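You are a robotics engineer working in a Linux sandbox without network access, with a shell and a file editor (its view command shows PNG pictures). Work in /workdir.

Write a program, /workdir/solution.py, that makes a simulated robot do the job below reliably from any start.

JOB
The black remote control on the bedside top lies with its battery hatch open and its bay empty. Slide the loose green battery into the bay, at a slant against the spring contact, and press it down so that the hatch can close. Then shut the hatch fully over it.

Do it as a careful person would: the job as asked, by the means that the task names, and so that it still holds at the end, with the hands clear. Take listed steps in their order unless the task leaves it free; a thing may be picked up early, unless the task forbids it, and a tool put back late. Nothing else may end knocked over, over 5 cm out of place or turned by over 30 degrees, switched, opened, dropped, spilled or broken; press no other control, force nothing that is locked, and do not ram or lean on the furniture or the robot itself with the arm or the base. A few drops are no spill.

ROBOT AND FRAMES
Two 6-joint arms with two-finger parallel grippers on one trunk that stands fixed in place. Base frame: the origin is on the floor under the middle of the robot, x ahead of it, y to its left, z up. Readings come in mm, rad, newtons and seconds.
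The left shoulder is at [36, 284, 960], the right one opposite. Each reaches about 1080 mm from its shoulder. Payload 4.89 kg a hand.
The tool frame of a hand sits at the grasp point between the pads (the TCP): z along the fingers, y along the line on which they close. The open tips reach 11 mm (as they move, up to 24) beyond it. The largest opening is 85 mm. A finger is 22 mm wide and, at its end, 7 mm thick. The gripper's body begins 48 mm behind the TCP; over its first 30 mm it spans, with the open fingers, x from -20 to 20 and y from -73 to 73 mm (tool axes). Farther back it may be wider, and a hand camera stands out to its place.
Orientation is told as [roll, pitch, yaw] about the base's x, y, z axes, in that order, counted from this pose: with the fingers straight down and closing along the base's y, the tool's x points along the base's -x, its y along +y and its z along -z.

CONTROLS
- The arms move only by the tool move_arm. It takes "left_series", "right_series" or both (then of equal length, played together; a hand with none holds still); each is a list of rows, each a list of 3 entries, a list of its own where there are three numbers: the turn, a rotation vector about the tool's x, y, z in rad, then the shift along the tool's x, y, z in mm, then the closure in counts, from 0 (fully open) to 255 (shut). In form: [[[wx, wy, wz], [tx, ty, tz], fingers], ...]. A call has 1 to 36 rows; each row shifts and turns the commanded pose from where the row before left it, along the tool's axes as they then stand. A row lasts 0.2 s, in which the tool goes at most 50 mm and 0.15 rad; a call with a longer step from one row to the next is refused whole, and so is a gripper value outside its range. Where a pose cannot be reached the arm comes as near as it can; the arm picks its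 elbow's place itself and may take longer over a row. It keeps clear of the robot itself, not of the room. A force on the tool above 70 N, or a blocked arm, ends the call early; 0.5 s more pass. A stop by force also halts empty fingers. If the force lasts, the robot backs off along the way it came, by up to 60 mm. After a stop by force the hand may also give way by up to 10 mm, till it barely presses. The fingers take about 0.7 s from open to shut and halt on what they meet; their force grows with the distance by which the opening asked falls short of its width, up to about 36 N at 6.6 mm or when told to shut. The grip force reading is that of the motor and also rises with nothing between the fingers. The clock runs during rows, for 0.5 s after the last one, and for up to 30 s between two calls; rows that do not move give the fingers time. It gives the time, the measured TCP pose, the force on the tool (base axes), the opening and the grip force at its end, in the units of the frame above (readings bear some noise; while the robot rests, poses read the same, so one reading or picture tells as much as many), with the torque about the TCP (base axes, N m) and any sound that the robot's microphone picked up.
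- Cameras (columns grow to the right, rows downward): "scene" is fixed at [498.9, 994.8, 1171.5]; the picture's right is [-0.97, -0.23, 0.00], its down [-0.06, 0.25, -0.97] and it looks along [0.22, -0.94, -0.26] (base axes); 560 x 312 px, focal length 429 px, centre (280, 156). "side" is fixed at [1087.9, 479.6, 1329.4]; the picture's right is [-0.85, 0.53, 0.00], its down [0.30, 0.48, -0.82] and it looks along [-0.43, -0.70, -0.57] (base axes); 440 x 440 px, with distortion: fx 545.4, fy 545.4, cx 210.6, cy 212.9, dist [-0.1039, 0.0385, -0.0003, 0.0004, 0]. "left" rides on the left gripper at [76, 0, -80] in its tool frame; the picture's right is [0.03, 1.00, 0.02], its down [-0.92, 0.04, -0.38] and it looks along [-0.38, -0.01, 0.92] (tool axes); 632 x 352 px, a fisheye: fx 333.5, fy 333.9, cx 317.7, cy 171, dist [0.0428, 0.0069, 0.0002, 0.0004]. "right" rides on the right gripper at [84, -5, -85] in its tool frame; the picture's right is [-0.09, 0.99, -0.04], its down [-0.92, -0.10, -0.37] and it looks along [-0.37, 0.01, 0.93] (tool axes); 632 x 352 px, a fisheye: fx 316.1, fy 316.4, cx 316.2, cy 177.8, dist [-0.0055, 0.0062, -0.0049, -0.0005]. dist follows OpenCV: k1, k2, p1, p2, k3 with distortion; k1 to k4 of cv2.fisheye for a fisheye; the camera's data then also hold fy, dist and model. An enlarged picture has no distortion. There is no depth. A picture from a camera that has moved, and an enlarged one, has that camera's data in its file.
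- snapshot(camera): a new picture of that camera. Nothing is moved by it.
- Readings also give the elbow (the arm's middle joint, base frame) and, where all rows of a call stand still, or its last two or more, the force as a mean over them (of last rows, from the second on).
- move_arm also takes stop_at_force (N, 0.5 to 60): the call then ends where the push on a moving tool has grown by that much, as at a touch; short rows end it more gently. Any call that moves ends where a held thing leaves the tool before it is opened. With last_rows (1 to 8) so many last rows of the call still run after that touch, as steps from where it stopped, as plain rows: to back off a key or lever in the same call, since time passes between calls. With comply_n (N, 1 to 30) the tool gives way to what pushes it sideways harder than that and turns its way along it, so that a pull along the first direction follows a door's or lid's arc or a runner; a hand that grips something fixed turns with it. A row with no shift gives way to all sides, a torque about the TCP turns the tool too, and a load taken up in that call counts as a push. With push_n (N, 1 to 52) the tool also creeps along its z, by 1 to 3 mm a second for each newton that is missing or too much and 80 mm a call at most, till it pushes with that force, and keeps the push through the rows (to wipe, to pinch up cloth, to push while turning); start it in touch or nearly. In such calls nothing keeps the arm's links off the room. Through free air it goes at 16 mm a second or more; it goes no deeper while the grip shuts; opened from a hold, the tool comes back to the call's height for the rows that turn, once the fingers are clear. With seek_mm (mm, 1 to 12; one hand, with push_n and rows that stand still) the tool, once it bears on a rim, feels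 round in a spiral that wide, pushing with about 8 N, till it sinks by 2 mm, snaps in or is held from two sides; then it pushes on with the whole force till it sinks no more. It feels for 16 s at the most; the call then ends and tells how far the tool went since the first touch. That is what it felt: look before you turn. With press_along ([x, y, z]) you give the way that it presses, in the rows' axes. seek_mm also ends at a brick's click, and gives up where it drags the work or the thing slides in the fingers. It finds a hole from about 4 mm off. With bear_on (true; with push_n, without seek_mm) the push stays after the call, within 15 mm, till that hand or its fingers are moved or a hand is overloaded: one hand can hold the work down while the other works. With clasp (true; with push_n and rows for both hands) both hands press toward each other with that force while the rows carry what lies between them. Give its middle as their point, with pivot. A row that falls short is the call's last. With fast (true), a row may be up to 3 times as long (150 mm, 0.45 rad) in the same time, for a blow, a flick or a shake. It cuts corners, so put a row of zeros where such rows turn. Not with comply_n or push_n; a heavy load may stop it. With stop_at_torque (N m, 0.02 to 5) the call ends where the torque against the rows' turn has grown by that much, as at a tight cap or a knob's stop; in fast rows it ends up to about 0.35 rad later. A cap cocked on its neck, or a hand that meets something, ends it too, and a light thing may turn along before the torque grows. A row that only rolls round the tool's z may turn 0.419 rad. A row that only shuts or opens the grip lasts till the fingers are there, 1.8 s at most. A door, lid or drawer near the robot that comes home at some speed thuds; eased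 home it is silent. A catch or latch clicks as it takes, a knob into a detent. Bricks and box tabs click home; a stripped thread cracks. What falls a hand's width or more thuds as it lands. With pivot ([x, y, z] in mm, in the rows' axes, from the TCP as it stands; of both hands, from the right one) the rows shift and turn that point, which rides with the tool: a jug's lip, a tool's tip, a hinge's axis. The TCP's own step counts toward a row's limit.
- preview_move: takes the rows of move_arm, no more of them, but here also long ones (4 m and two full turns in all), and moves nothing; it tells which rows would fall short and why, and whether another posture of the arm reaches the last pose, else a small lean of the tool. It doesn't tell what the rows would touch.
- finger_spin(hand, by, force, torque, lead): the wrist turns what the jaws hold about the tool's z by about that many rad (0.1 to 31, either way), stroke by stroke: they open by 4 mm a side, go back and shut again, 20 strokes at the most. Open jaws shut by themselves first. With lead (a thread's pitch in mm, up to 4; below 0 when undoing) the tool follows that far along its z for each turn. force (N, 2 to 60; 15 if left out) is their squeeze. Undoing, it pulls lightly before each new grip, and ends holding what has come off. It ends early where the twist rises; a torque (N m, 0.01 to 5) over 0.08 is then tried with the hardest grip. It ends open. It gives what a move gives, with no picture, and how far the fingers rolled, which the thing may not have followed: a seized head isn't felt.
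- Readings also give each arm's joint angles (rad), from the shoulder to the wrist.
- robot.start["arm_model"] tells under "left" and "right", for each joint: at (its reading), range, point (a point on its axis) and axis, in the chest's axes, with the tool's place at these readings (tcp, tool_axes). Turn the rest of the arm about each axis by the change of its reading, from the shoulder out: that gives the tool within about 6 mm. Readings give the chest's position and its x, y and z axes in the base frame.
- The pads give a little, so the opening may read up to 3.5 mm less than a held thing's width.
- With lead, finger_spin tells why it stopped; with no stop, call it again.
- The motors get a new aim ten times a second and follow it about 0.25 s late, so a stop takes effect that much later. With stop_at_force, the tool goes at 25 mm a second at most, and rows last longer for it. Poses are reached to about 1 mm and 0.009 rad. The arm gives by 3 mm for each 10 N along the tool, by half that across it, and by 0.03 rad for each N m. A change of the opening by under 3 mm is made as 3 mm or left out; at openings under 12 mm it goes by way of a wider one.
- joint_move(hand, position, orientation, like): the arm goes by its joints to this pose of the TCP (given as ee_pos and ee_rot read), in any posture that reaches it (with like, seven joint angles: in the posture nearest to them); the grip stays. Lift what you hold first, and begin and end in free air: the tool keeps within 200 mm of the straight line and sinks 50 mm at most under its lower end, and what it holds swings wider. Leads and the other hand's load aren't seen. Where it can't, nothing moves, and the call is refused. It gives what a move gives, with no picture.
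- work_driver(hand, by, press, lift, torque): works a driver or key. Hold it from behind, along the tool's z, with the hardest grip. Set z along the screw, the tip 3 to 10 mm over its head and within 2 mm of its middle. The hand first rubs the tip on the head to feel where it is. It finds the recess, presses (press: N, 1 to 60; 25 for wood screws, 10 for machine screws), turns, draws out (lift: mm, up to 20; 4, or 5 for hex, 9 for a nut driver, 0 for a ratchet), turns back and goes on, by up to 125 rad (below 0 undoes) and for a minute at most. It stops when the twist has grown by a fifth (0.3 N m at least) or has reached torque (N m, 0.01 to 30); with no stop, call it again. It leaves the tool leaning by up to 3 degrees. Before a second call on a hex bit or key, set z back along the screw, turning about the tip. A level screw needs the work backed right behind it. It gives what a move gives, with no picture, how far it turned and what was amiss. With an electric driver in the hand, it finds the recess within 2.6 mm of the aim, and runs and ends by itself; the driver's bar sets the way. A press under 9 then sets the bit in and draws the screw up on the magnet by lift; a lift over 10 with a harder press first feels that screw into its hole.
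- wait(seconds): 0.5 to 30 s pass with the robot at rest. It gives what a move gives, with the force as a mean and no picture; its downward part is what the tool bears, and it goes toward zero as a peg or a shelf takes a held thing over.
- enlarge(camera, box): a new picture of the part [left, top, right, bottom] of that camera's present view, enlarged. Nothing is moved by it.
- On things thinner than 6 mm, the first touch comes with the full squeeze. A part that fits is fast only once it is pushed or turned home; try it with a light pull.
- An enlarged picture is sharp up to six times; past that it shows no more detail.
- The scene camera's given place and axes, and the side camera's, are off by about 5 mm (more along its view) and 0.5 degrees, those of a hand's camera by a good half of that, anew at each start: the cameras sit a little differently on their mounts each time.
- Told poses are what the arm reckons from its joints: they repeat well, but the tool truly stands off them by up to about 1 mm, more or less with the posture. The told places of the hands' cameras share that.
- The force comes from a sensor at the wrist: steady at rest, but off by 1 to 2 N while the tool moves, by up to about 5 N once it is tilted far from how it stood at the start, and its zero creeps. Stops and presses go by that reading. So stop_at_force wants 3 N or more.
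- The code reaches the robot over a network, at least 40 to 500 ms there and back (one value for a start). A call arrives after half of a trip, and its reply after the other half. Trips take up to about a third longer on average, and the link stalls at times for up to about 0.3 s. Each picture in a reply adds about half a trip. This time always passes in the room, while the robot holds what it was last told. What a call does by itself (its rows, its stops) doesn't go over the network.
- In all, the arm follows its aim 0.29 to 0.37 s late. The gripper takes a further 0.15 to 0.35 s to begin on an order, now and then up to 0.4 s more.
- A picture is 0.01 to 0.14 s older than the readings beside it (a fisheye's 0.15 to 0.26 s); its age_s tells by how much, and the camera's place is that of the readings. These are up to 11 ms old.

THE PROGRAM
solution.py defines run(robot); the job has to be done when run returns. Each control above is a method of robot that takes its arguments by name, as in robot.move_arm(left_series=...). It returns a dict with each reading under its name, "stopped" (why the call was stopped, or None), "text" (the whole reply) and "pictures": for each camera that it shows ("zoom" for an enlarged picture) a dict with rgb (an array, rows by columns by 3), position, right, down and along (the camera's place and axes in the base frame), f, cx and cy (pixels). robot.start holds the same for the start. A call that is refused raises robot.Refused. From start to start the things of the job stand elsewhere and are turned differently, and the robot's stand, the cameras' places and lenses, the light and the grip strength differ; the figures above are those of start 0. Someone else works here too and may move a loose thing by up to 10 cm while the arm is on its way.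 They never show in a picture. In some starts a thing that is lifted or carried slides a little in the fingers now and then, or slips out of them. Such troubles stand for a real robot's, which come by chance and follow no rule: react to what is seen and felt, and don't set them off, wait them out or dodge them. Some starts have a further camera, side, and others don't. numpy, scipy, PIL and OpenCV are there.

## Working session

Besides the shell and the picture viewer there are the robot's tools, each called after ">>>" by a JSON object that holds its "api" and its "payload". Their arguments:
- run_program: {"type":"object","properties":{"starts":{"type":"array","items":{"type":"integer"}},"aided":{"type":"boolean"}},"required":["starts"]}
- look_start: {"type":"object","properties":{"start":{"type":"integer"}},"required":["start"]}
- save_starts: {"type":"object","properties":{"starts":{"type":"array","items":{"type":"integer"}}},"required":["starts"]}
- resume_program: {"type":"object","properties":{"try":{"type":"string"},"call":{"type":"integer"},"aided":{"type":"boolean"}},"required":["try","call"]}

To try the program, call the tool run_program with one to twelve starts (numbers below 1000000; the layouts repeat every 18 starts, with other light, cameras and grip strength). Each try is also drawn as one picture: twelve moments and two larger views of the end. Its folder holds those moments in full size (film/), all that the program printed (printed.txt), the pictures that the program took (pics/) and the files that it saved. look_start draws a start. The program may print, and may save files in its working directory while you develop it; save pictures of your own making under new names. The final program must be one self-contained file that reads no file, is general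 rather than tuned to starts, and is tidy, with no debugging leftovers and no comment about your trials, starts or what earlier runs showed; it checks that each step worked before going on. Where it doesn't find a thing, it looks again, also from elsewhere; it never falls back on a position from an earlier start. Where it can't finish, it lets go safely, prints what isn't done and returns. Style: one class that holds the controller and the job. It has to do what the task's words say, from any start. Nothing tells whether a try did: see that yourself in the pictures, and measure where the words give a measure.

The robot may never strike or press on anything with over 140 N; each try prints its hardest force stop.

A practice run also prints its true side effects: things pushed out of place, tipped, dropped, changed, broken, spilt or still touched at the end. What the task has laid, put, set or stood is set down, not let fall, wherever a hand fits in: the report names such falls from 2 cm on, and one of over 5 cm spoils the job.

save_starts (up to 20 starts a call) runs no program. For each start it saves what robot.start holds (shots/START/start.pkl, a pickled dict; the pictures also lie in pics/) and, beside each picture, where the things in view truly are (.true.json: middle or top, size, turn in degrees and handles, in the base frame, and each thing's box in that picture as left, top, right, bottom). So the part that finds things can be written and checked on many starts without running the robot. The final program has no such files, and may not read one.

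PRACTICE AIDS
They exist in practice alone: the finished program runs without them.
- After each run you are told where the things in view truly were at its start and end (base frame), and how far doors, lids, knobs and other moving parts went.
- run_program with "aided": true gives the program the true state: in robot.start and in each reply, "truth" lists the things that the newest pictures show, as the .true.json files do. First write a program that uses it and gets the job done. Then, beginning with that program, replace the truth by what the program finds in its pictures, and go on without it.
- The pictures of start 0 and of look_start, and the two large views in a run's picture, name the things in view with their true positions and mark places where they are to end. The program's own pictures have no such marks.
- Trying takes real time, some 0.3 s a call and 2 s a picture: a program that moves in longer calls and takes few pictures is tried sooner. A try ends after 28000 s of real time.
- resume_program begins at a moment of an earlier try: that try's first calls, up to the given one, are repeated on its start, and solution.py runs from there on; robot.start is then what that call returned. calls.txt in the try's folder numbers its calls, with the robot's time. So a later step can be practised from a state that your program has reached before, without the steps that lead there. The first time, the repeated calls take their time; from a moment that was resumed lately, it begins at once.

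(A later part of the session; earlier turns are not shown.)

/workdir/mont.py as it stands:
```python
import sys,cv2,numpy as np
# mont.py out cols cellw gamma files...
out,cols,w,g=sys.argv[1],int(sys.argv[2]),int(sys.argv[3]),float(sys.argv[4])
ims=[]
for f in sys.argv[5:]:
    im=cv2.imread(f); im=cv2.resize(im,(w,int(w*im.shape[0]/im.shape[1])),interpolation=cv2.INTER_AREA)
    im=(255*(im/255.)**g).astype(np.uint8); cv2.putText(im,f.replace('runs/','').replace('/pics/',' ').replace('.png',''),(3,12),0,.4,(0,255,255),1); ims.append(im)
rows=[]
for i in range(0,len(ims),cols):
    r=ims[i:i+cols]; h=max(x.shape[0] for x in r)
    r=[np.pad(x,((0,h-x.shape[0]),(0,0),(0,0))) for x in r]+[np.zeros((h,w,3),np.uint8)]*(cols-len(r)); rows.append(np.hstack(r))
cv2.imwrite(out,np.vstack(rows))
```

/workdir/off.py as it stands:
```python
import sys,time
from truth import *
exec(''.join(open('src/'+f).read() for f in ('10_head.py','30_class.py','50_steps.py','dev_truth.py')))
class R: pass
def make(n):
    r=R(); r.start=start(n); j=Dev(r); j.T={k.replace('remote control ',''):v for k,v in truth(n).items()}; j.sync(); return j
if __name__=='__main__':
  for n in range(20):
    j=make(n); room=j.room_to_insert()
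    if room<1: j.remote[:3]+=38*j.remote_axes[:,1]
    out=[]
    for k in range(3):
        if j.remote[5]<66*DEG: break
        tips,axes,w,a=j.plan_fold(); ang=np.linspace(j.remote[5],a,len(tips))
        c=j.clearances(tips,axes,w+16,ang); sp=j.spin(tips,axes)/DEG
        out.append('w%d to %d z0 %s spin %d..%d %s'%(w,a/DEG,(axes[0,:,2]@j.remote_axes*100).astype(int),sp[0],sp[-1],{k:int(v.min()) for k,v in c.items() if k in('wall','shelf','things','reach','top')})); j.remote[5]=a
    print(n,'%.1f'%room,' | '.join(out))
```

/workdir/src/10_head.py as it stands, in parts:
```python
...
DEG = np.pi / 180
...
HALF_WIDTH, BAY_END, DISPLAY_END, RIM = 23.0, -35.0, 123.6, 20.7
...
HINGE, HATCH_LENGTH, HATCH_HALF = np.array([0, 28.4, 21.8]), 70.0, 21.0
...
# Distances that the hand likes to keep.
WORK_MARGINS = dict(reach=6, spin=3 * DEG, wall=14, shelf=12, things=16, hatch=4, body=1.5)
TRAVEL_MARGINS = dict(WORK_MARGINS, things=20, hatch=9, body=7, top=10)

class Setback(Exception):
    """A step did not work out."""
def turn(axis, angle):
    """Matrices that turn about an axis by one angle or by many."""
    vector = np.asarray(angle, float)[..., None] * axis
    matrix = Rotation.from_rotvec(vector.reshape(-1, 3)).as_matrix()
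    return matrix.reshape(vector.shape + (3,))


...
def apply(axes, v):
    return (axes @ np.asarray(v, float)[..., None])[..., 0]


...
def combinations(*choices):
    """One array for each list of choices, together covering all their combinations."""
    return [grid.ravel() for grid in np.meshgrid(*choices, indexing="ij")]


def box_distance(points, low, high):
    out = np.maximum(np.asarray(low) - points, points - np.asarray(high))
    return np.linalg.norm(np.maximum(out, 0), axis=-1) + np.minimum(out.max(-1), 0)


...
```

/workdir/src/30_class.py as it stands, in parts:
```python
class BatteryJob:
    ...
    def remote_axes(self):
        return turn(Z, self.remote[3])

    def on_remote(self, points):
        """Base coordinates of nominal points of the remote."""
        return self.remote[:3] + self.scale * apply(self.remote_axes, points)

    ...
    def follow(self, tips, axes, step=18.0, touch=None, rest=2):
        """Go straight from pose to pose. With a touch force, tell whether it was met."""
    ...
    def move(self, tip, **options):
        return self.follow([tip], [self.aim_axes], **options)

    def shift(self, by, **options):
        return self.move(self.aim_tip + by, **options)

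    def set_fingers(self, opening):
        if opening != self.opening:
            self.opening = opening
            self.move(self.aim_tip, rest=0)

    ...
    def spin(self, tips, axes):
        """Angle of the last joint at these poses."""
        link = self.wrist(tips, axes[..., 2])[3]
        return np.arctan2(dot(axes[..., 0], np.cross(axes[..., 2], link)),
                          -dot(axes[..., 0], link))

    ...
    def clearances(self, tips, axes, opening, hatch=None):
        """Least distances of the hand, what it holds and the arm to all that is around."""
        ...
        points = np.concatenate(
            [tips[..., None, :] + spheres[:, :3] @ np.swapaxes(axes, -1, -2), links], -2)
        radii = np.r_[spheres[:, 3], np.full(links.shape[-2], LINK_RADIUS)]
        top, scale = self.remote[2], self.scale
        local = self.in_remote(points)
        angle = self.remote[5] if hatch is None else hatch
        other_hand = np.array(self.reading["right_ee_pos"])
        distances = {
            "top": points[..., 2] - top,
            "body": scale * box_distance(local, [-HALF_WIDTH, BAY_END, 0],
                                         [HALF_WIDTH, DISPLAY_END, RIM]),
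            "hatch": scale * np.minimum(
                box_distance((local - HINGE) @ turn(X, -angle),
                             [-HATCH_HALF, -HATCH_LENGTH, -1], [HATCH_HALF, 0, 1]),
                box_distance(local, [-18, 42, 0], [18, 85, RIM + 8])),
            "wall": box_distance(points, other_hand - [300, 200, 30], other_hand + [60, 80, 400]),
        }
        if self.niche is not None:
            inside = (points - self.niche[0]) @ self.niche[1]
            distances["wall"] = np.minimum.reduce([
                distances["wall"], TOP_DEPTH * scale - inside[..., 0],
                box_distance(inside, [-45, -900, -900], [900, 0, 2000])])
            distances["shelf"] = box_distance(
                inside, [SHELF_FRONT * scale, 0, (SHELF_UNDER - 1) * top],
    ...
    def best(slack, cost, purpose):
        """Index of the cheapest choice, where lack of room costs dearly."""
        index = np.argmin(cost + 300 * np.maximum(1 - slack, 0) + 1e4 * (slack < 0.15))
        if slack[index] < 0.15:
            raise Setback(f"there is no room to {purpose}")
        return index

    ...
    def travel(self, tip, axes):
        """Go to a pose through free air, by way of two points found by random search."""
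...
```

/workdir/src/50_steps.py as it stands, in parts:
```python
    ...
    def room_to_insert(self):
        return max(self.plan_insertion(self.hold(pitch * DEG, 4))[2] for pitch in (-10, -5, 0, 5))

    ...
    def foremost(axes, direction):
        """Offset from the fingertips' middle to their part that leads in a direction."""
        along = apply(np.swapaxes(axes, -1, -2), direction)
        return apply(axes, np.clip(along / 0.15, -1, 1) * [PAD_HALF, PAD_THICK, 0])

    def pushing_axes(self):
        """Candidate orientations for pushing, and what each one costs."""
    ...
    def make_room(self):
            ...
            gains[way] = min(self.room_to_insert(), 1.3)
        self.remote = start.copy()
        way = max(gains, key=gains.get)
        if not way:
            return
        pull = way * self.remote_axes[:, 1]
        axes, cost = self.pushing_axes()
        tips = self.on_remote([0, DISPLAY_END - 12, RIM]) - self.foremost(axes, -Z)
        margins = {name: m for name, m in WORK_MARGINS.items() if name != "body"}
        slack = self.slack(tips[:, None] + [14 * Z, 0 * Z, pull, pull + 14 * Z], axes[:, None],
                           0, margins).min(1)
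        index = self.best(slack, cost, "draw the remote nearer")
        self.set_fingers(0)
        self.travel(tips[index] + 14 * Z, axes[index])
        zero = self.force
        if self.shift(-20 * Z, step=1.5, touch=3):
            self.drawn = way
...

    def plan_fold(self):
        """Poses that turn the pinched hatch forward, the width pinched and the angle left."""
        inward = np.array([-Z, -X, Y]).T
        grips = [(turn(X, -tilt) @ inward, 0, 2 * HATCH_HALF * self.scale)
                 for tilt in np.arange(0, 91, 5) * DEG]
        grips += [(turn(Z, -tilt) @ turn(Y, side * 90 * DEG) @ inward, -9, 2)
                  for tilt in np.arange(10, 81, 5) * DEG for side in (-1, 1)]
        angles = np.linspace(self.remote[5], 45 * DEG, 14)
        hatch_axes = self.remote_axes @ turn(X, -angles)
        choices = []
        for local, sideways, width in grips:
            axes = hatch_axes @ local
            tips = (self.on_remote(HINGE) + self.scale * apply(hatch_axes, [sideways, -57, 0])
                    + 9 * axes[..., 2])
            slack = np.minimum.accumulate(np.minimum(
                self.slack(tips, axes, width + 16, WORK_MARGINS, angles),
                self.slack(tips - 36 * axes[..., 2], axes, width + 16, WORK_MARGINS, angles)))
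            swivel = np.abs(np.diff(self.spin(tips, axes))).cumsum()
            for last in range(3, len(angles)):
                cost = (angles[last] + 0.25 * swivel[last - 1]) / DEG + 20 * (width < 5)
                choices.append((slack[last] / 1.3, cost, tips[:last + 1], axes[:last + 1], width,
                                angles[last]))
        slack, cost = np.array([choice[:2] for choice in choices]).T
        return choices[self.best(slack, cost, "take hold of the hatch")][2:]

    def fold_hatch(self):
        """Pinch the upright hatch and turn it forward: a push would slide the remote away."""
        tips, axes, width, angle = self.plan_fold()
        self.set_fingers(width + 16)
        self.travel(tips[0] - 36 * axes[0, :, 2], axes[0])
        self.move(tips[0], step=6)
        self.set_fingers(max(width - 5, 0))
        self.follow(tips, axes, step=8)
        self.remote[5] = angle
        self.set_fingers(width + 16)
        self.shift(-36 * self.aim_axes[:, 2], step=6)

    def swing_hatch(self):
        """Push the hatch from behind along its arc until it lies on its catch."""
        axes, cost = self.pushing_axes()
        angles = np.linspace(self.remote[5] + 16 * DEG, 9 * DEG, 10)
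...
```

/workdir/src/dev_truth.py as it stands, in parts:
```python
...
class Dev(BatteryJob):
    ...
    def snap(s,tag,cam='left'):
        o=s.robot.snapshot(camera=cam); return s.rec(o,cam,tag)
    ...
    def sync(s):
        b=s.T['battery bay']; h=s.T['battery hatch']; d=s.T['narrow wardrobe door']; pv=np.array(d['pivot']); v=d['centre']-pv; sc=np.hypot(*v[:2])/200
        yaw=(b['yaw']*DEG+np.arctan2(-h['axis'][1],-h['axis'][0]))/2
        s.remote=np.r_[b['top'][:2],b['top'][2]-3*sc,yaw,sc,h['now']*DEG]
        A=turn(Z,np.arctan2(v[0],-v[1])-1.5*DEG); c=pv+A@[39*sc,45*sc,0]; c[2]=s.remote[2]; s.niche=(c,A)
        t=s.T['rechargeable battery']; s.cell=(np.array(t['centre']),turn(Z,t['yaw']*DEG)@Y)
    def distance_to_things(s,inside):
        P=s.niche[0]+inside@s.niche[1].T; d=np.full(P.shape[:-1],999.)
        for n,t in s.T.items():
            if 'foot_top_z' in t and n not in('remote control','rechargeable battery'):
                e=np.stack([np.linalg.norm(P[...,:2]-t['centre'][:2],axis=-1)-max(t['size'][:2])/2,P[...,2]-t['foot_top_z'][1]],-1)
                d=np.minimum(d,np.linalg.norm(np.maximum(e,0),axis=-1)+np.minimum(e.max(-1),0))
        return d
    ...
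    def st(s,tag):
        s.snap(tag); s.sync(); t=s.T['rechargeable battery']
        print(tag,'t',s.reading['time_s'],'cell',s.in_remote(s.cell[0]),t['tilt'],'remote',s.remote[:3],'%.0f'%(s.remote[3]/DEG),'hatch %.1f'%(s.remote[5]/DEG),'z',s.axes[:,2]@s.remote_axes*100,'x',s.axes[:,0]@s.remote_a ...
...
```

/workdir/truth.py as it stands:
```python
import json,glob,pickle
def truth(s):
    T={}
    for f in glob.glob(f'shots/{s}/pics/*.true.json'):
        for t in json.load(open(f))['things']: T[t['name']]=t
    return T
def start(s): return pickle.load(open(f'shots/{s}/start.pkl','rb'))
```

```bash
cd /workdir && python - <<'EOF'
s=open('src/50_steps.py').read()
a=s.index('    def plan_fold(self):')
new='''    def plan_fold(self):
        """Poses that turn the pinched hatch forward, with the angle left and the remote's swivel.

        Where the wrist has little room, the remote swivels a little about its hinge.
        """
        tilt, side, angle, swivel = combinations(
            np.arange(15, 81, 5) * DEG, np.array([-90, 90]) * DEG,
            np.arange(45 * DEG, self.remote[5] - 8 * DEG, 6 * DEG), np.array([0, -9, -18]) * DEG)
        parts = np.linspace(0, 1, 9)
        angles = self.remote[5] + np.outer(angle - self.remote[5], parts)
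        body_axes = self.remote_axes @ turn(Z, np.outer(swivel, parts))
        hatch_axes = body_axes @ turn(X, -angles)
        axes = hatch_axes @ (turn(Z, -tilt) @ turn(Y, side) @ np.array([-Z, -X, Y]).T)[:, None]
        hinge = self.on_remote(HINGE)
        tips = hinge + self.scale * apply(hatch_axes, [-10, -57, 0]) + 7 * axes[..., 2]
        slack = np.min([self.slack(tips - back * axes[..., 2], axes, 20, WORK_MARGINS, angles)
                        for back in (0, 30)], (0, 2))
        swept = hinge + self.scale * apply(body_axes, [HALF_WIDTH, DISPLAY_END - HINGE[1], 0])
        free = self.distance_to_things((swept - self.niche[0]) @ self.niche[1]).min(1)
        slack[(swivel != 0) & (free < 15)] = 0
        cost = (angle + 0.2 * np.abs(np.diff(self.spin(tips, axes))).sum(1) - 1.2 * swivel
                + 0.1 * Rotation.from_matrix(axes[:, 0] @ self.aim_axes.T).magnitude()) / DEG
        index = self.best(slack, cost + 20 * np.maximum(1.8 - slack, 0), "take hold of the hatch")
        return tips[index], axes[index], angle[index], swivel[index]

    def fold_hatch(self):
        """Pinch the upright hatch and turn it forward: a push would slide the remote away."""
        tips, axes, angle, swivel = self.plan_fold()
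        hinge = self.on_remote(HINGE)
        self.set_fingers(20)
        self.travel(tips[0] - 30 * axes[0, :, 2], axes[0])
        if self.move(tips[0], step=4, touch=5):
            self.move(tips[0] - 30 * axes[0, :, 2], step=6)
            raise Setback("the fingers met the edge of the hatch")
        self.set_fingers(0)
        self.follow(tips, axes, step=5)
        self.remote[3] += swivel
        self.remote[:3] += hinge - self.on_remote(HINGE)
        self.remote[5] = angle
        self.set_fingers(20)
        self.shift(-30 * self.aim_axes[:, 2], step=6)

    def swing_hatch(self):
        """Push the leaning hatch along its arc until it lies on its catch."""
        axes, cost = self.pushing_axes()
        angles = np.linspace(self.remote[5] + 14 * DEG, 9 * DEG, 8)
        hatch_axes = turn(X, -angles)
        points = self.on_remote(HINGE + apply(hatch_axes, [0, -60, 1]))
        inward = -apply(self.remote_axes, hatch_axes[..., 2])
        tips = points - self.foremost(axes[:, None], inward)
        ahead = np.r_[self.remote[5], angles[1:] - 12 * DEG]
        slack = self.slack(tips, axes[:, None], 0, WORK_MARGINS, ahead).min(1)
        index = self.best(slack, cost, "swing the hatch")
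        self.set_fingers(0)
        self.travel(tips[index, 0], axes[index])
        self.follow(tips[index], [axes[index]] * len(angles), step=5)
        self.shift(20 * Z, step=6)
        self.remote[5] = 9 * DEG

    def latch_hatch(self):
        """Press near the hatch's free end, harder and harder, until its catch clicks."""
        axes, cost = self.pushing_axes()
        tips = self.on_remote([0, BAY_END + 5, RIM + 2]) - self.foremost(axes, -Z)
        margins = {name: m for name, m in WORK_MARGINS.items() if name not in ("body", "hatch")}
        slack = self.slack(tips[:, None] + np.outer([24, 0], Z), axes[:, None], 0, margins).min(1)
        index = self.best(slack, cost, "press the hatch")
        self.set_fingers(0)
        self.travel(tips[index] + 24 * Z, axes[index])
        zero = self.force
        self.clicked = False
        try:
            if self.shift(-28 * Z, step=2, touch=4):
                for _ in range(24):
                    force = self.force - zero
                    if self.clicked or np.linalg.norm(force) > 63:
                        break
                    self.shift(0.25 * force * [1, 1, 0] - (3 if force[2] < 42 else 2) * Z, step=1.5)
        finally:
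            self.shift((tips[index][2] + 24 - self.aim_tip[2]) * Z, step=5)
'''
open('src/50_steps.py','w').write(s[:a]+new)
EOF
cat > t1.py <<'EOF'
from off import *
for n in range(18):
    j=make(n); room=j.room_to_insert()
    if room<1.15: j.remote[:3]+=38*j.remote_axes[:,1]
    t=time.time(); tips,axes,a,sw=j.plan_fold(); t=time.time()-t
    c=j.clearances(tips,axes,20,np.linspace(j.remote[5],a,len(tips))); sp=j.spin(tips,axes)/DEG
    print(n,'%.1fs to %d sw %d z0 %s spin %d..%d %s'%(t,a/DEG,sw/DEG,(axes[0,:,2]@j.remote_axes*100).astype(int),sp[0],sp[-1],{k:int(v.min()) for k,v in c.items() if k in('wall','shelf','things','reach','top','hatch')}))
EOF
python t1.py
```

```text
0 0.6s to 99 sw 0 z0 [ 42 -30 -85] spin 3..1 {'top': 65, 'hatch': 8, 'wall': 152, 'shelf': 36, 'things': 25, 'reach': 12}
1 0.4s to 45 sw 0 z0 [ 86 -17 -46] spin 18..-31 {'top': 7, 'hatch': 8, 'wall': 53, 'shelf': 220, 'things': 947, 'reach': 185}
2 0.4s to 45 sw 0 z0 [ 96  -8 -24] spin 22..-39 {'top': -48, 'hatch': 8, 'wall': 29, 'shelf': 252, 'things': 947, 'reach': 68}
3 0.4s to 51 sw 0 z0 [ 93 -11 -32] spin 28..-23 {'top': -20, 'hatch': 8, 'wall': 35, 'shelf': 233, 'things': 947, 'reach': 13}
4 0.4s to 45 sw 0 z0 [ 96  -6 -24] spin 17..-40 {'top': -47, 'hatch': 8, 'wall': 34, 'shelf': 265, 'things': 947, 'reach': 91}
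5 0.5s to 45 sw 0 z0 [ 90  -9 -41] spin 12..-36 {'top': -18, 'hatch': 8, 'wall': 28, 'shelf': 241, 'things': 212, 'reach': 166}
6 0.5s to 87 sw 0 z0 [ 42 -30 -85] spin 0..-3 {'top': 57, 'hatch': 8, 'wall': 105, 'shelf': 25, 'things': 26, 'reach': 28}
7 0.5s to 81 sw 0 z0 [ 34 -32 -88] spin 37..38 {'top': 56, 'hatch': 8, 'wall': 35, 'shelf': 73, 'things': 133, 'reach': 19}
8 0.5s to 45 sw 0 z0 [ 90 -14 -39] spin 28..-24 {'top': -6, 'hatch': 8, 'wall': 27, 'shelf': 216, 'things': 947, 'reach': 63}
9 0.5s to 45 sw 0 z0 [ 76 -21 -60] spin 16..-22 {'top': 39, 'hatch': 8, 'wall': 45, 'shelf': 144, 'things': 108, 'reach': 115}
10 0.5s to 45 sw 0 z0 [ 70 -24 -66] spin 14..-21 {'top': 46, 'hatch': 8, 'wall': 53, 'shelf': 189, 'things': 31, 'reach': 37}
11 0.4s to 45 sw 0 z0 [ 96  -8 -24] spin 21..-40 {'top': -54, 'hatch': 8, 'wall': 30, 'shelf': 223, 'things': 947, 'reach': 56}
12 0.4s to 45 sw 0 z0 [ 96  -8 -24] spin 28..-31 {'top': -49, 'hatch': 8, 'wall': 32, 'shelf': 213, 'things': 947, 'reach': 53}
13 0.4s to 45 sw 0 z0 [ 96  -7 -24] spin 24..-33 {'top': -45, 'hatch': 8, 'wall': 34, 'shelf': 236, 'things': 947, 'reach': 36}
14 0.4s to 45 sw 0 z0 [ 90 -10 -40] spin 24..-23 {'top': -9, 'hatch': 8, 'wall': 39, 'shelf': 210, 'things': 947, 'reach': 83}
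15 0.4s to 57 sw 0 z0 [ 93 -11 -32] spin 22..-24 {'top': -15, 'hatch': 8, 'wall': 25, 'shelf': 182, 'things': 947, 'reach': 10}
16 0.4s to 45 sw 0 z0 [ 70 -18 -68] spin 11..-19 {'top': 39, 'hatch': 8, 'wall': 33, 'shelf': 162, 'things': 947, 'reach': 92}
17 0.4s to 45 sw 0 z0 [ 96  -7 -24] spin 20..-38 {'top': -47, 'hatch': 8, 'wall': 31, 'shelf': 267, 'things': 947, 'reach': 46}
```

```bash
cd /workdir && python - <<'EOF'
s=open('src/10_head.py').read()
s=s.replace('''WORK_MARGINS = dict(reach=6, spin=3 * DEG, wall=14, shelf=12, things=16, hatch=4, body=1.5)
TRAVEL_MARGINS = dict(WORK_MARGINS, things=20, hatch=9, body=7, top=10)''','''TOUCH_MARGINS = dict(reach=6, spin=3 * DEG, wall=16, shelf=12, things=16, wrist=14, keys=4)
WORK_MARGINS = dict(TOUCH_MARGINS, hatch=4, body=1.5)
TRAVEL_MARGINS = dict(WORK_MARGINS, things=20, hatch=9, keys=8, body=7, top=10)''')
open('src/10_head.py','w').write(s)
s=open('src/30_class.py').read()
s=s.replace('''            "hatch": scale * np.minimum(
                box_distance((local - HINGE) @ turn(X, -angle),
                             [-HATCH_HALF, -HATCH_LENGTH, -1], [HATCH_HALF, 0, 1]),
                box_distance(local, [-18, 42, 0], [18, 85, RIM + 8])),
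''','''            "hatch": scale * box_distance((local - HINGE) @ turn(X, -angle),
                                          [-HATCH_HALF, -HATCH_LENGTH, -1], [HATCH_HALF, 0, 1]),
            "keys": scale * box_distance(local, [-18, 42, 0], [18, 85, RIM + 8]),
''')
s=s.replace('''            "top": points[..., 2] - top,
''','''            "top": points[..., 2] - top,
            "wrist": np.where(radii > 10, points[..., 2] - top, np.inf),
''')
open('src/30_class.py','w').write(s)
s=open('src/50_steps.py').read()
s=s.replace('''{name: m for name, m in WORK_MARGINS.items() if name != "body"}''','dict(TOUCH_MARGINS, hatch=4)')
s=s.replace('''        margins = {name: m for name, m in WORK_MARGINS.items() if name not in ("body", "hatch")}
        slack = self.slack(tips[:, None] + np.outer([24, 0], Z), axes[:, None], 0, margins).min(1)
''','''        slack = self.slack(tips[:, None] + np.outer([24, 0], Z), axes[:, None], 0,
                           TOUCH_MARGINS).min(1)
''')
s=s.replace('''self.slack(tips - back * axes[..., 2], axes, 20, WORK_MARGINS, angles)''','''self.slack(tips - back * axes[..., 2], axes, 20, margins)''')
s=s.replace('''        slack = np.min([self.slack(tips - back''','''        margins = dict(TOUCH_MARGINS, body=6)
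        slack = np.min([self.slack(tips - back''')
s=s.replace("np.arange(15, 81, 5) * DEG, np.array([-90, 90]) * DEG,","np.arange(15, 71, 5) * DEG, np.array([-90, 90]) * DEG,")
s=s.replace("- 1.2 * swivel\n                + 0.1 * Rotation.from_matrix(axes[:, 0] @ self.aim_axes.T).magnitude()) / DEG","- 0.7 * swivel\n                + 0.2 * tilt + 0.05 * np.abs(self.spin(tips, axes)[:, 0])) / DEG")
open('src/50_steps.py','w').write(s)
EOF
python t1.py
```

```text
0 0.6s to 93 sw -9 z0 [ 49 -29 -81] spin 5..-7 {'top': 64, 'hatch': 4, 'wall': 149, 'shelf': 53, 'things': 32, 'reach': 23}
1 0.4s to 63 sw 0 z0 [ 25 -33 -90] spin 2..10 {'top': 62, 'hatch': 8, 'wall': 40, 'shelf': 72, 'things': 947, 'reach': 126}
2 0.4s to 45 sw -18 z0 [ 76 -21 -60] spin 21..-34 {'top': 36, 'hatch': 4, 'wall': 29, 'shelf': 198, 'things': 947, 'reach': 110}
3 0.4s to 75 sw 0 z0 [ 42 -30 -85] spin 27..24 {'top': 57, 'hatch': 8, 'wall': 61, 'shelf': 87, 'things': 947, 'reach': 12}
4 0.4s to 51 sw -9 z0 [ 81 -15 -55] spin 16..-28 {'top': 37, 'hatch': 6, 'wall': 29, 'shelf': 222, 'things': 947, 'reach': 117}
5 0.5s to 57 sw 0 z0 [ 81 -13 -55] spin 10..-20 {'top': 38, 'hatch': 8, 'wall': 30, 'shelf': 220, 'things': 212, 'reach': 190}
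6 0.5s to 87 sw 0 z0 [ 42 -30 -85] spin 0..-3 {'top': 57, 'hatch': 8, 'wall': 105, 'shelf': 25, 'things': 26, 'reach': 28}
7 0.4s to 81 sw 0 z0 [ 34 -32 -88] spin 37..38 {'top': 56, 'hatch': 8, 'wall': 35, 'shelf': 73, 'things': 133, 'reach': 19}
8 0.4s to 45 sw -9 z0 [ 81 -19 -53] spin 29..-21 {'top': 29, 'hatch': 6, 'wall': 34, 'shelf': 196, 'things': 947, 'reach': 88}
9 0.5s to 45 sw 0 z0 [ 76 -21 -60] spin 16..-22 {'top': 39, 'hatch': 8, 'wall': 45, 'shelf': 144, 'things': 108, 'reach': 115}
10 0.4s to 45 sw 0 z0 [ 70 -24 -66] spin 14..-21 {'top': 46, 'hatch': 8, 'wall': 53, 'shelf': 189, 'things': 31, 'reach': 37}
11 0.4s to 51 sw -9 z0 [ 81 -19 -53] spin 18..-29 {'top': 30, 'hatch': 6, 'wall': 28, 'shelf': 179, 'things': 947, 'reach': 91}
12 0.4s to 75 sw 0 z0 [ 25 -33 -90] spin 27..32 {'top': 58, 'hatch': 8, 'wall': 53, 'shelf': 40, 'things': 947, 'reach': 80}
13 0.3s to 45 sw -18 z0 [ 76 -18 -61] spin 30..-22 {'top': 45, 'hatch': 4, 'wall': 36, 'shelf': 186, 'things': 947, 'reach': 92}
14 0.4s to 45 sw -9 z0 [ 76 -16 -62] spin 26..-14 {'top': 40, 'hatch': 6, 'wall': 30, 'shelf': 179, 'things': 947, 'reach': 109}
15 0.4s to 51 sw -18 z0 [ 76 -21 -60] spin 21..-30 {'top': 43, 'hatch': 4, 'wall': 31, 'shelf': 139, 'things': 947, 'reach': 48}
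16 0.4s to 45 sw 0 z0 [ 70 -18 -68] spin 11..-19 {'top': 39, 'hatch': 8, 'wall': 33, 'shelf': 162, 'things': 947, 'reach': 92}
17 0.4s to 81 sw 0 z0 [ 34 -27 -89] spin 14..14 {'top': 64, 'hatch': 8, 'wall': 46, 'shelf': 79, 'things': 947, 'reach': 15}
```

```bash
cd /workdir && python - <<'EOF'
s=open('src/50_steps.py').read()
a=s.index("        cost = (angle + 0.2 * np.abs(np.diff"); b=s.index("        index = self.best(slack, cost + 20")
s=s[:a]+'''        spin = self.spin(tips, axes)
        cost = (2 * np.maximum(angle, 60 * DEG) + 0.3 * angle - 0.7 * swivel + 0.1 * tilt
                + 0.1 * np.abs(np.diff(spin)).sum(1) + 0.05 * np.abs(spin[:, 0])) / DEG
'''+s[b:]
open('src/50_steps.py','w').write(s)
EOF
python t1.py; cat > t2.py <<'EOF'
from off import *
for n in (0,6,2,15):
  for d in (0,20,38,60,80,100):
    j=make(n); j.remote[:3]+=d*j.remote_axes[:,1]; room=j.room_to_insert()
    try: tips,axes,a,sw=j.plan_fold()
    except Setback: print(n,d,room,'none'); continue
    c=j.clearances(tips,axes,20,np.linspace(j.remote[5],a,len(tips)))
    print(n,d,'room %.2f to %d sw %d %s'%(room,a/DEG,sw/DEG,{k:int(v.min()) for k,v in c.items() if k in('wall','shelf','things','reach')}))
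EOF
python t2.py
```

```text
0 0.6s to 81 sw -18 z0 [ 42 -30 -85] spin 3..-18 {'top': 65, 'hatch': 2, 'wall': 133, 'shelf': 30, 'things': 19, 'reach': 6}
1 0.4s to 57 sw 0 z0 [ 81 -19 -53] spin 16..-17 {'top': 45, 'hatch': 8, 'wall': 44, 'shelf': 209, 'things': 947, 'reach': 210}
2 0.4s to 57 sw -9 z0 [ 81 -19 -53] spin 22..-20 {'top': 43, 'hatch': 6, 'wall': 34, 'shelf': 209, 'things': 947, 'reach': 112}
3 0.4s to 57 sw -18 z0 [ 86 -17 -46] spin 29..-22 {'top': 27, 'hatch': 4, 'wall': 61, 'shelf': 214, 'things': 947, 'reach': 80}
4 0.4s to 51 sw -9 z0 [ 81 -15 -55] spin 16..-28 {'top': 37, 'hatch': 6, 'wall': 29, 'shelf': 222, 'things': 947, 'reach': 117}
5 0.5s to 57 sw 0 z0 [ 81 -13 -55] spin 10..-20 {'top': 38, 'hatch': 8, 'wall': 30, 'shelf': 220, 'things': 212, 'reach': 190}
6 0.5s to 87 sw 0 z0 [ 42 -30 -85] spin 0..-3 {'top': 57, 'hatch': 8, 'wall': 105, 'shelf': 25, 'things': 26, 'reach': 28}
7 0.5s to 57 sw -18 z0 [ 86 -17 -46] spin 38..-12 {'top': 26, 'hatch': 4, 'wall': 33, 'shelf': 212, 'things': 134, 'reach': 64}
8 0.4s to 57 sw 0 z0 [ 86 -17 -46] spin 28..-7 {'top': 33, 'hatch': 8, 'wall': 38, 'shelf': 206, 'things': 947, 'reach': 92}
9 0.5s to 45 sw 0 z0 [ 76 -21 -60] spin 16..-22 {'top': 39, 'hatch': 8, 'wall': 45, 'shelf': 144, 'things': 108, 'reach': 115}
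10 0.5s to 51 sw 0 z0 [ 57 -28 -76] spin 10..-8 {'top': 51, 'hatch': 8, 'wall': 33, 'shelf': 154, 'things': 28, 'reach': 29}
11 0.4s to 51 sw -9 z0 [ 81 -19 -53] spin 18..-29 {'top': 30, 'hatch': 6, 'wall': 28, 'shelf': 179, 'things': 947, 'reach': 91}
12 0.4s to 57 sw 0 z0 [ 90 -14 -39] spin 32..-6 {'top': 16, 'hatch': 8, 'wall': 26, 'shelf': 192, 'things': 947, 'reach': 93}
13 0.4s to 57 sw -9 z0 [ 76 -18 -61] spin 30..-3 {'top': 54, 'hatch': 5, 'wall': 29, 'shelf': 185, 'things': 947, 'reach': 95}
14 0.4s to 51 sw 0 z0 [ 86 -12 -48] spin 25..-11 {'top': 26, 'hatch': 8, 'wall': 36, 'shelf': 199, 'things': 947, 'reach': 100}
15 0.4s to 57 sw -9 z0 [ 86 -17 -46] spin 22..-23 {'top': 25, 'hatch': 6, 'wall': 33, 'shelf': 161, 'things': 947, 'reach': 40}
16 0.4s to 45 sw 0 z0 [ 70 -18 -68] spin 11..-19 {'top': 39, 'hatch': 8, 'wall': 33, 'shelf': 162, 'things': 947, 'reach': 92}
17 0.4s to 57 sw -9 z0 [ 86 -14 -47] spin 21..-22 {'top': 31, 'hatch': 6, 'wall': 35, 'shelf': 235, 'things': 947, 'reach': 88}
0 0 room 0.70 to 93 sw -18 {'wall': 123, 'shelf': 53, 'things': 6, 'reach': 15}
0 20 room 1.09 to 87 sw -18 {'wall': 131, 'shelf': 53, 'things': 18, 'reach': 20}
0 38 room 1.38 to 81 sw -18 {'wall': 133, 'shelf': 30, 'things': 19, 'reach': 6}
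0 60 room 1.84 to 81 sw -9 {'wall': 143, 'shelf': 30, 'things': 27, 'reach': 9}
0 80 room 2.11 to 75 sw -18 {'wall': 163, 'shelf': 27, 'things': 27, 'reach': 11}
0 100 room 2.23 to 63 sw -18 {'wall': 190, 'shelf': 194, 'things': 32, 'reach': 78}
6 0 room 0.95 to 93 sw -9 {'wall': 90, 'shelf': 27, 'things': 21, 'reach': 26}
6 20 room 1.72 to 87 sw -9 {'wall': 97, 'shelf': 24, 'things': 20, 'reach': 29}
6 38 room 1.91 to 87 sw 0 {'wall': 105, 'shelf': 25, 'things': 26, 'reach': 28}
6 60 room 2.11 to 69 sw -18 {'wall': 147, 'shelf': 188, 'things': 22, 'reach': 88}
6 80 room 2.11 to 63 sw -18 {'wall': 158, 'shelf': 171, 'things': 32, 'reach': 91}
6 100 room 2.11 to 51 sw -18 {'wall': 155, 'shelf': 154, 'things': 32, 'reach': 91}
2 0 room 1.01 to 57 sw -18 {'wall': 21, 'shelf': 222, 'things': 947, 'reach': 119}
2 20 room 1.78 to 51 sw -18 {'wall': 31, 'shelf': 210, 'things': 947, 'reach': 117}
2 38 room 1.84 to 57 sw -9 {'wall': 34, 'shelf': 209, 'things': 947, 'reach': 112}
2 60 room 2.21 to 57 sw 0 {'wall': 35, 'shelf': 219, 'things': 947, 'reach': 100}
2 80 room 2.06 to 57 sw 0 {'wall': 29, 'shelf': 196, 'things': 947, 'reach': 102}
2 100 room 1.94 to 51 sw 0 {'wall': 31, 'shelf': 195, 'things': 947, 'reach': 99}
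15 0 room 1.35 to 57 sw -9 {'wall': 33, 'shelf': 161, 'things': 947, 'reach': 40}
15 20 room 2.01 to 51 sw -9 {'wall': 32, 'shelf': 148, 'things': 947, 'reach': 36}
15 38 room 1.91 to 57 sw 0 {'wall': 28, 'shelf': 148, 'things': 947, 'reach': 34}
15 60 room 1.67 to 51 sw 0 {'wall': 33, 'shelf': 146, 'things': 947, 'reach': 29}
15 80 room 1.65 to 51 sw 0 {'wall': 35, 'shelf': 134, 'things': 947, 'reach': 36}
15 100 room 1.95 to 45 sw 0 {'wall': 37, 'shelf': 133, 'things': 947, 'reach': 29}
```

```bash
cd /workdir && cat > src/x1.py <<'EOF'
class X1(Dev):
    def follow(s,*a,**k):
        r=super().follow(*a,**k); print('  F',s.force,'w',s.reading['left_grip_width'],s.clicked); return r
    def job(s):
        s.opening=0
        s.snap('a','scene'); s.snap('a'); s.sync()
        s.fold_hatch(); print(s.remote[:3],s.remote[[3,5]]/DEG); s.st('folded')
        s.swing_hatch(); s.st('swung')
        s.latch_hatch(); s.st('latched')
def run(robot): X1(robot).job()
EOF
cat src/10_head.py src/30_class.py src/50_steps.py src/dev_truth.py src/x1.py > solution.py
```

```text
(no output)
```

>>> {"api": "resume_program", "payload": {"try": "011_start0", "call": 89, "aided": true}}

```text
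start 0: the program ran to its end; ended at 249 s after 27 calls; force stops 0; side effects: none; picture: runs/014_start0/film.png
truly, at the start (base frame, mm): rechargeable battery middle [806.0, 65.0, 721.0], turned -146.0 degrees; remote control battery bay top [927.0, -158.0, 717.0], turned -22.0 degrees; remote control battery hatch middle [943.0, -119.0, 772.0], turned to 110.0 degrees (shut 0.0, open 110.0); lid middle [787.0, -94.0, 906.0], turned -26.0 degrees; narrow wardrobe door middle [657.0, -507.0, 1201.0], turned to 0.0 degrees (shut 0.0, open 88.0); water bottle middle [787.0, -94.0, 812.0], turned -26.0 degrees; remote control power key middle [957.0, -83.0, 738.0], slid to -0.0 (shut 0.0, open 2.0); remote control minus key middle [936.0, -104.0, 738.0], slid to -0.0 (shut 0.0, open 2.0)
truly, at the end (base frame, mm): rechargeable battery middle [935.0, -123.0, 724.0], turned -37.0 degrees; remote control battery bay top [933.0, -121.0, 717.0], turned -37.0 degrees; remote control battery hatch middle [929.0, -127.0, 736.0], turned to -0.0 degrees (shut 0.0, open 110.0); remote control spring contact middle [950.0, -99.0, 726.0], slid to 1.2 (shut 0.0, open 3.0); remote control minus key middle [956.0, -72.0, 738.0], slid to -0.0 (shut 0.0, open 2.0); remote control plus key middle [975.0, -86.0, 738.0], slid to -0.0 (shut 0.0, open 2.0); remote control middle [962.0, -83.0, 725.0], turned -37.0 degrees; remote control power key middle [982.0, -57.0, 738.0], slid to -0.0 (shut 0.0, open 2.0); water bottle middle [787.0, -94.0, 812.0], turned -26.0 degrees; lid middle [787.0, -94.0, 906.0], turned -26.0 degrees; right bedside drawer middle [864.0, -87.0, 598.0], slid to 0.0 (shut 0.0, open 299.0); narrow wardrobe door middle [657.0, -507.0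, 1201.0], turned to 0.0 degrees (shut 0.0, open 88.0)
truly, parts that move: remote control battery hatch turns from 0 (shut) to 110 (open) degrees: 110 at the start, -0 to 110 on the way, -0 at the end; narrow wardrobe door turns from 0 (shut) to 88 (open) degrees: 0 at the start, 0 to 0 on the way, 0 at the end; remote control power key slides from 0 (shut) to 2 (open) mm: -0 at the start, -0 to -0 on the way, -0 at the end; remote control minus key slides from 0 (shut) to 2 (open) mm: -0 at the start, -0 to -0 on the way, -0 at the end; remote control plus key slides from 0 (shut) to 2 (open) mm: -0 at the start, -0 to -0 on the way, -0 at the end; remote control spring contact slides from 0 (shut) to 3 (open) mm: 1.2 at the start, 1.2 to 1.2 on the way, 1.2 at the end; right bedside drawer slides from 0 (shut) to 299 (open) mm: 0 at the start, 0 to 0 on the way, 0 at the end
  F [ 0.6 -0.9 -0.7] w 19.9 False
  F [ 0.6 -1.5  0.1] w 19.9 False
  F [ 0.3 -1.4  0.1] w 19.9 False
  F [ 0.4 -1.   0.2] w 2.1 False
  F [ 1.1 -0.6 -0.7] w 2.1 False
  F [ 1.2 -0.8 -0.6] w 19.9 False
  F [ 0.3 -0.9 -0.9] w 19.9 False
[ 934.9 -115.2  713.8] [-39.8  87. ]
folded t 206.0 cell [ 2.6 -0.2  9.6] 0 remote [ 935.  -115.   713.8] -40 hatch 87.4 z [ 49.9   4.3 -86.6] x [-86.7   1.8 -49.9]
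  F [ 0.7 -0.9 -1.3] w 0.0 False
  F [ 0.3 -1.6 -0.5] w 0.0 False
  F [ 0.5 -2.   0. ] w 0.0 False
  F [ 0.4 -1.8 -1.1] w 0.0 False
swung t 221.8 cell [ 2.6 -0.4  9.6] 0 remote [ 934.  -122.   713.8] -37 hatch 11.7 z [ 50.7 -26.9 -81.9] x [-74.5  33.9 -57.4]
  F [ 0.6 -2.1 -0.6] w 0.0 False
  F [ 0.7 -1.8  1.2] w 0.0 False
  F [ 0.  -1.5  4.6] w 0.0 False
  F [-0.4 -3.1  8.7] w 0.0 False
  F [-1.4 -1.4 12.8] w 0.0 False
  F [-0.1 -2.4 16.8] w 0.0 False
  F [-2.1 -0.2 21.2] w 0.0 False
  F [ 0.8 -2.4 23.6] w 0.0 False
  F [-0.6 -1.6 28.4] w 0.0 False
  F [-0.7 -2.1 29.5] w 0.0 True
  F [ 0.1 -1.7 -1.3] w 0.0 True
latched t 248.7 cell [ 2.6 -0.4  9.6] 0 remote [ 933.  -121.   713.8] -37 hatch -0.0 z [ 52.7 -36.9 -76.6] x [-73.6  25.3 -62.8]
```

```bash
cd /workdir && python mont.py pics/m.png 3 632 1.0 runs/011_start0/pics/{000,004,007,010,012,015,017,020,022,025}_left.png runs/011_start0/pics/000_scene.png runs/011_start0/pics/000_right.png
```

```text
(no output)
```

View /workdir/pics/m.png

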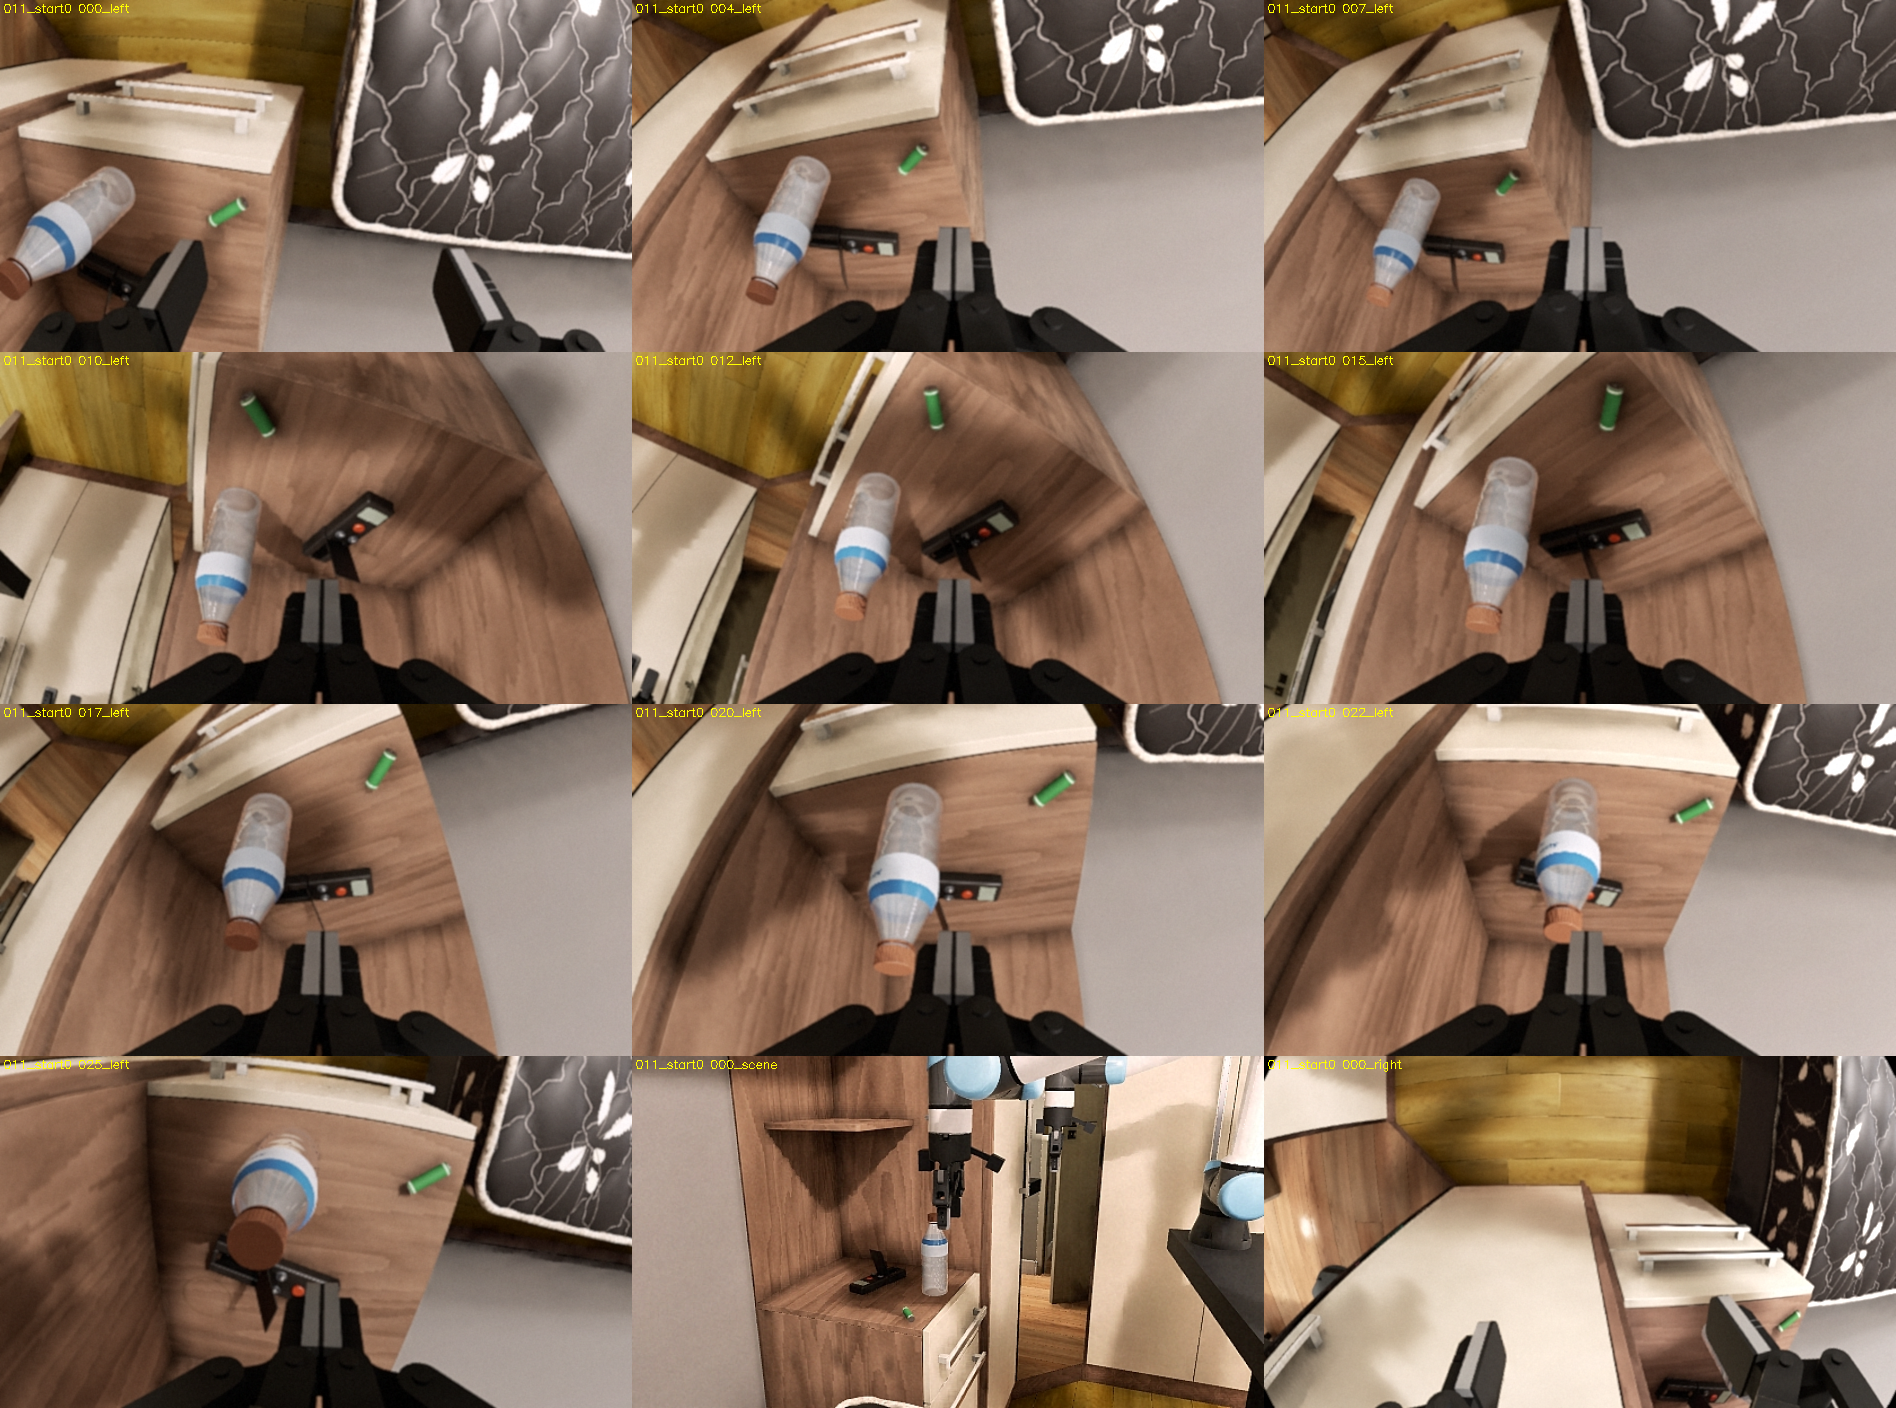

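```bash
cd /workdir && python mont.py pics/m.png 5 360 0.9 runs/011_start0/pics/{001,002,057,061,064,073,087}_zoom.png runs/011_start3/pics/{001,039,043,046,055,069,073,033}_zoom.png
```

```text
(no output)
```

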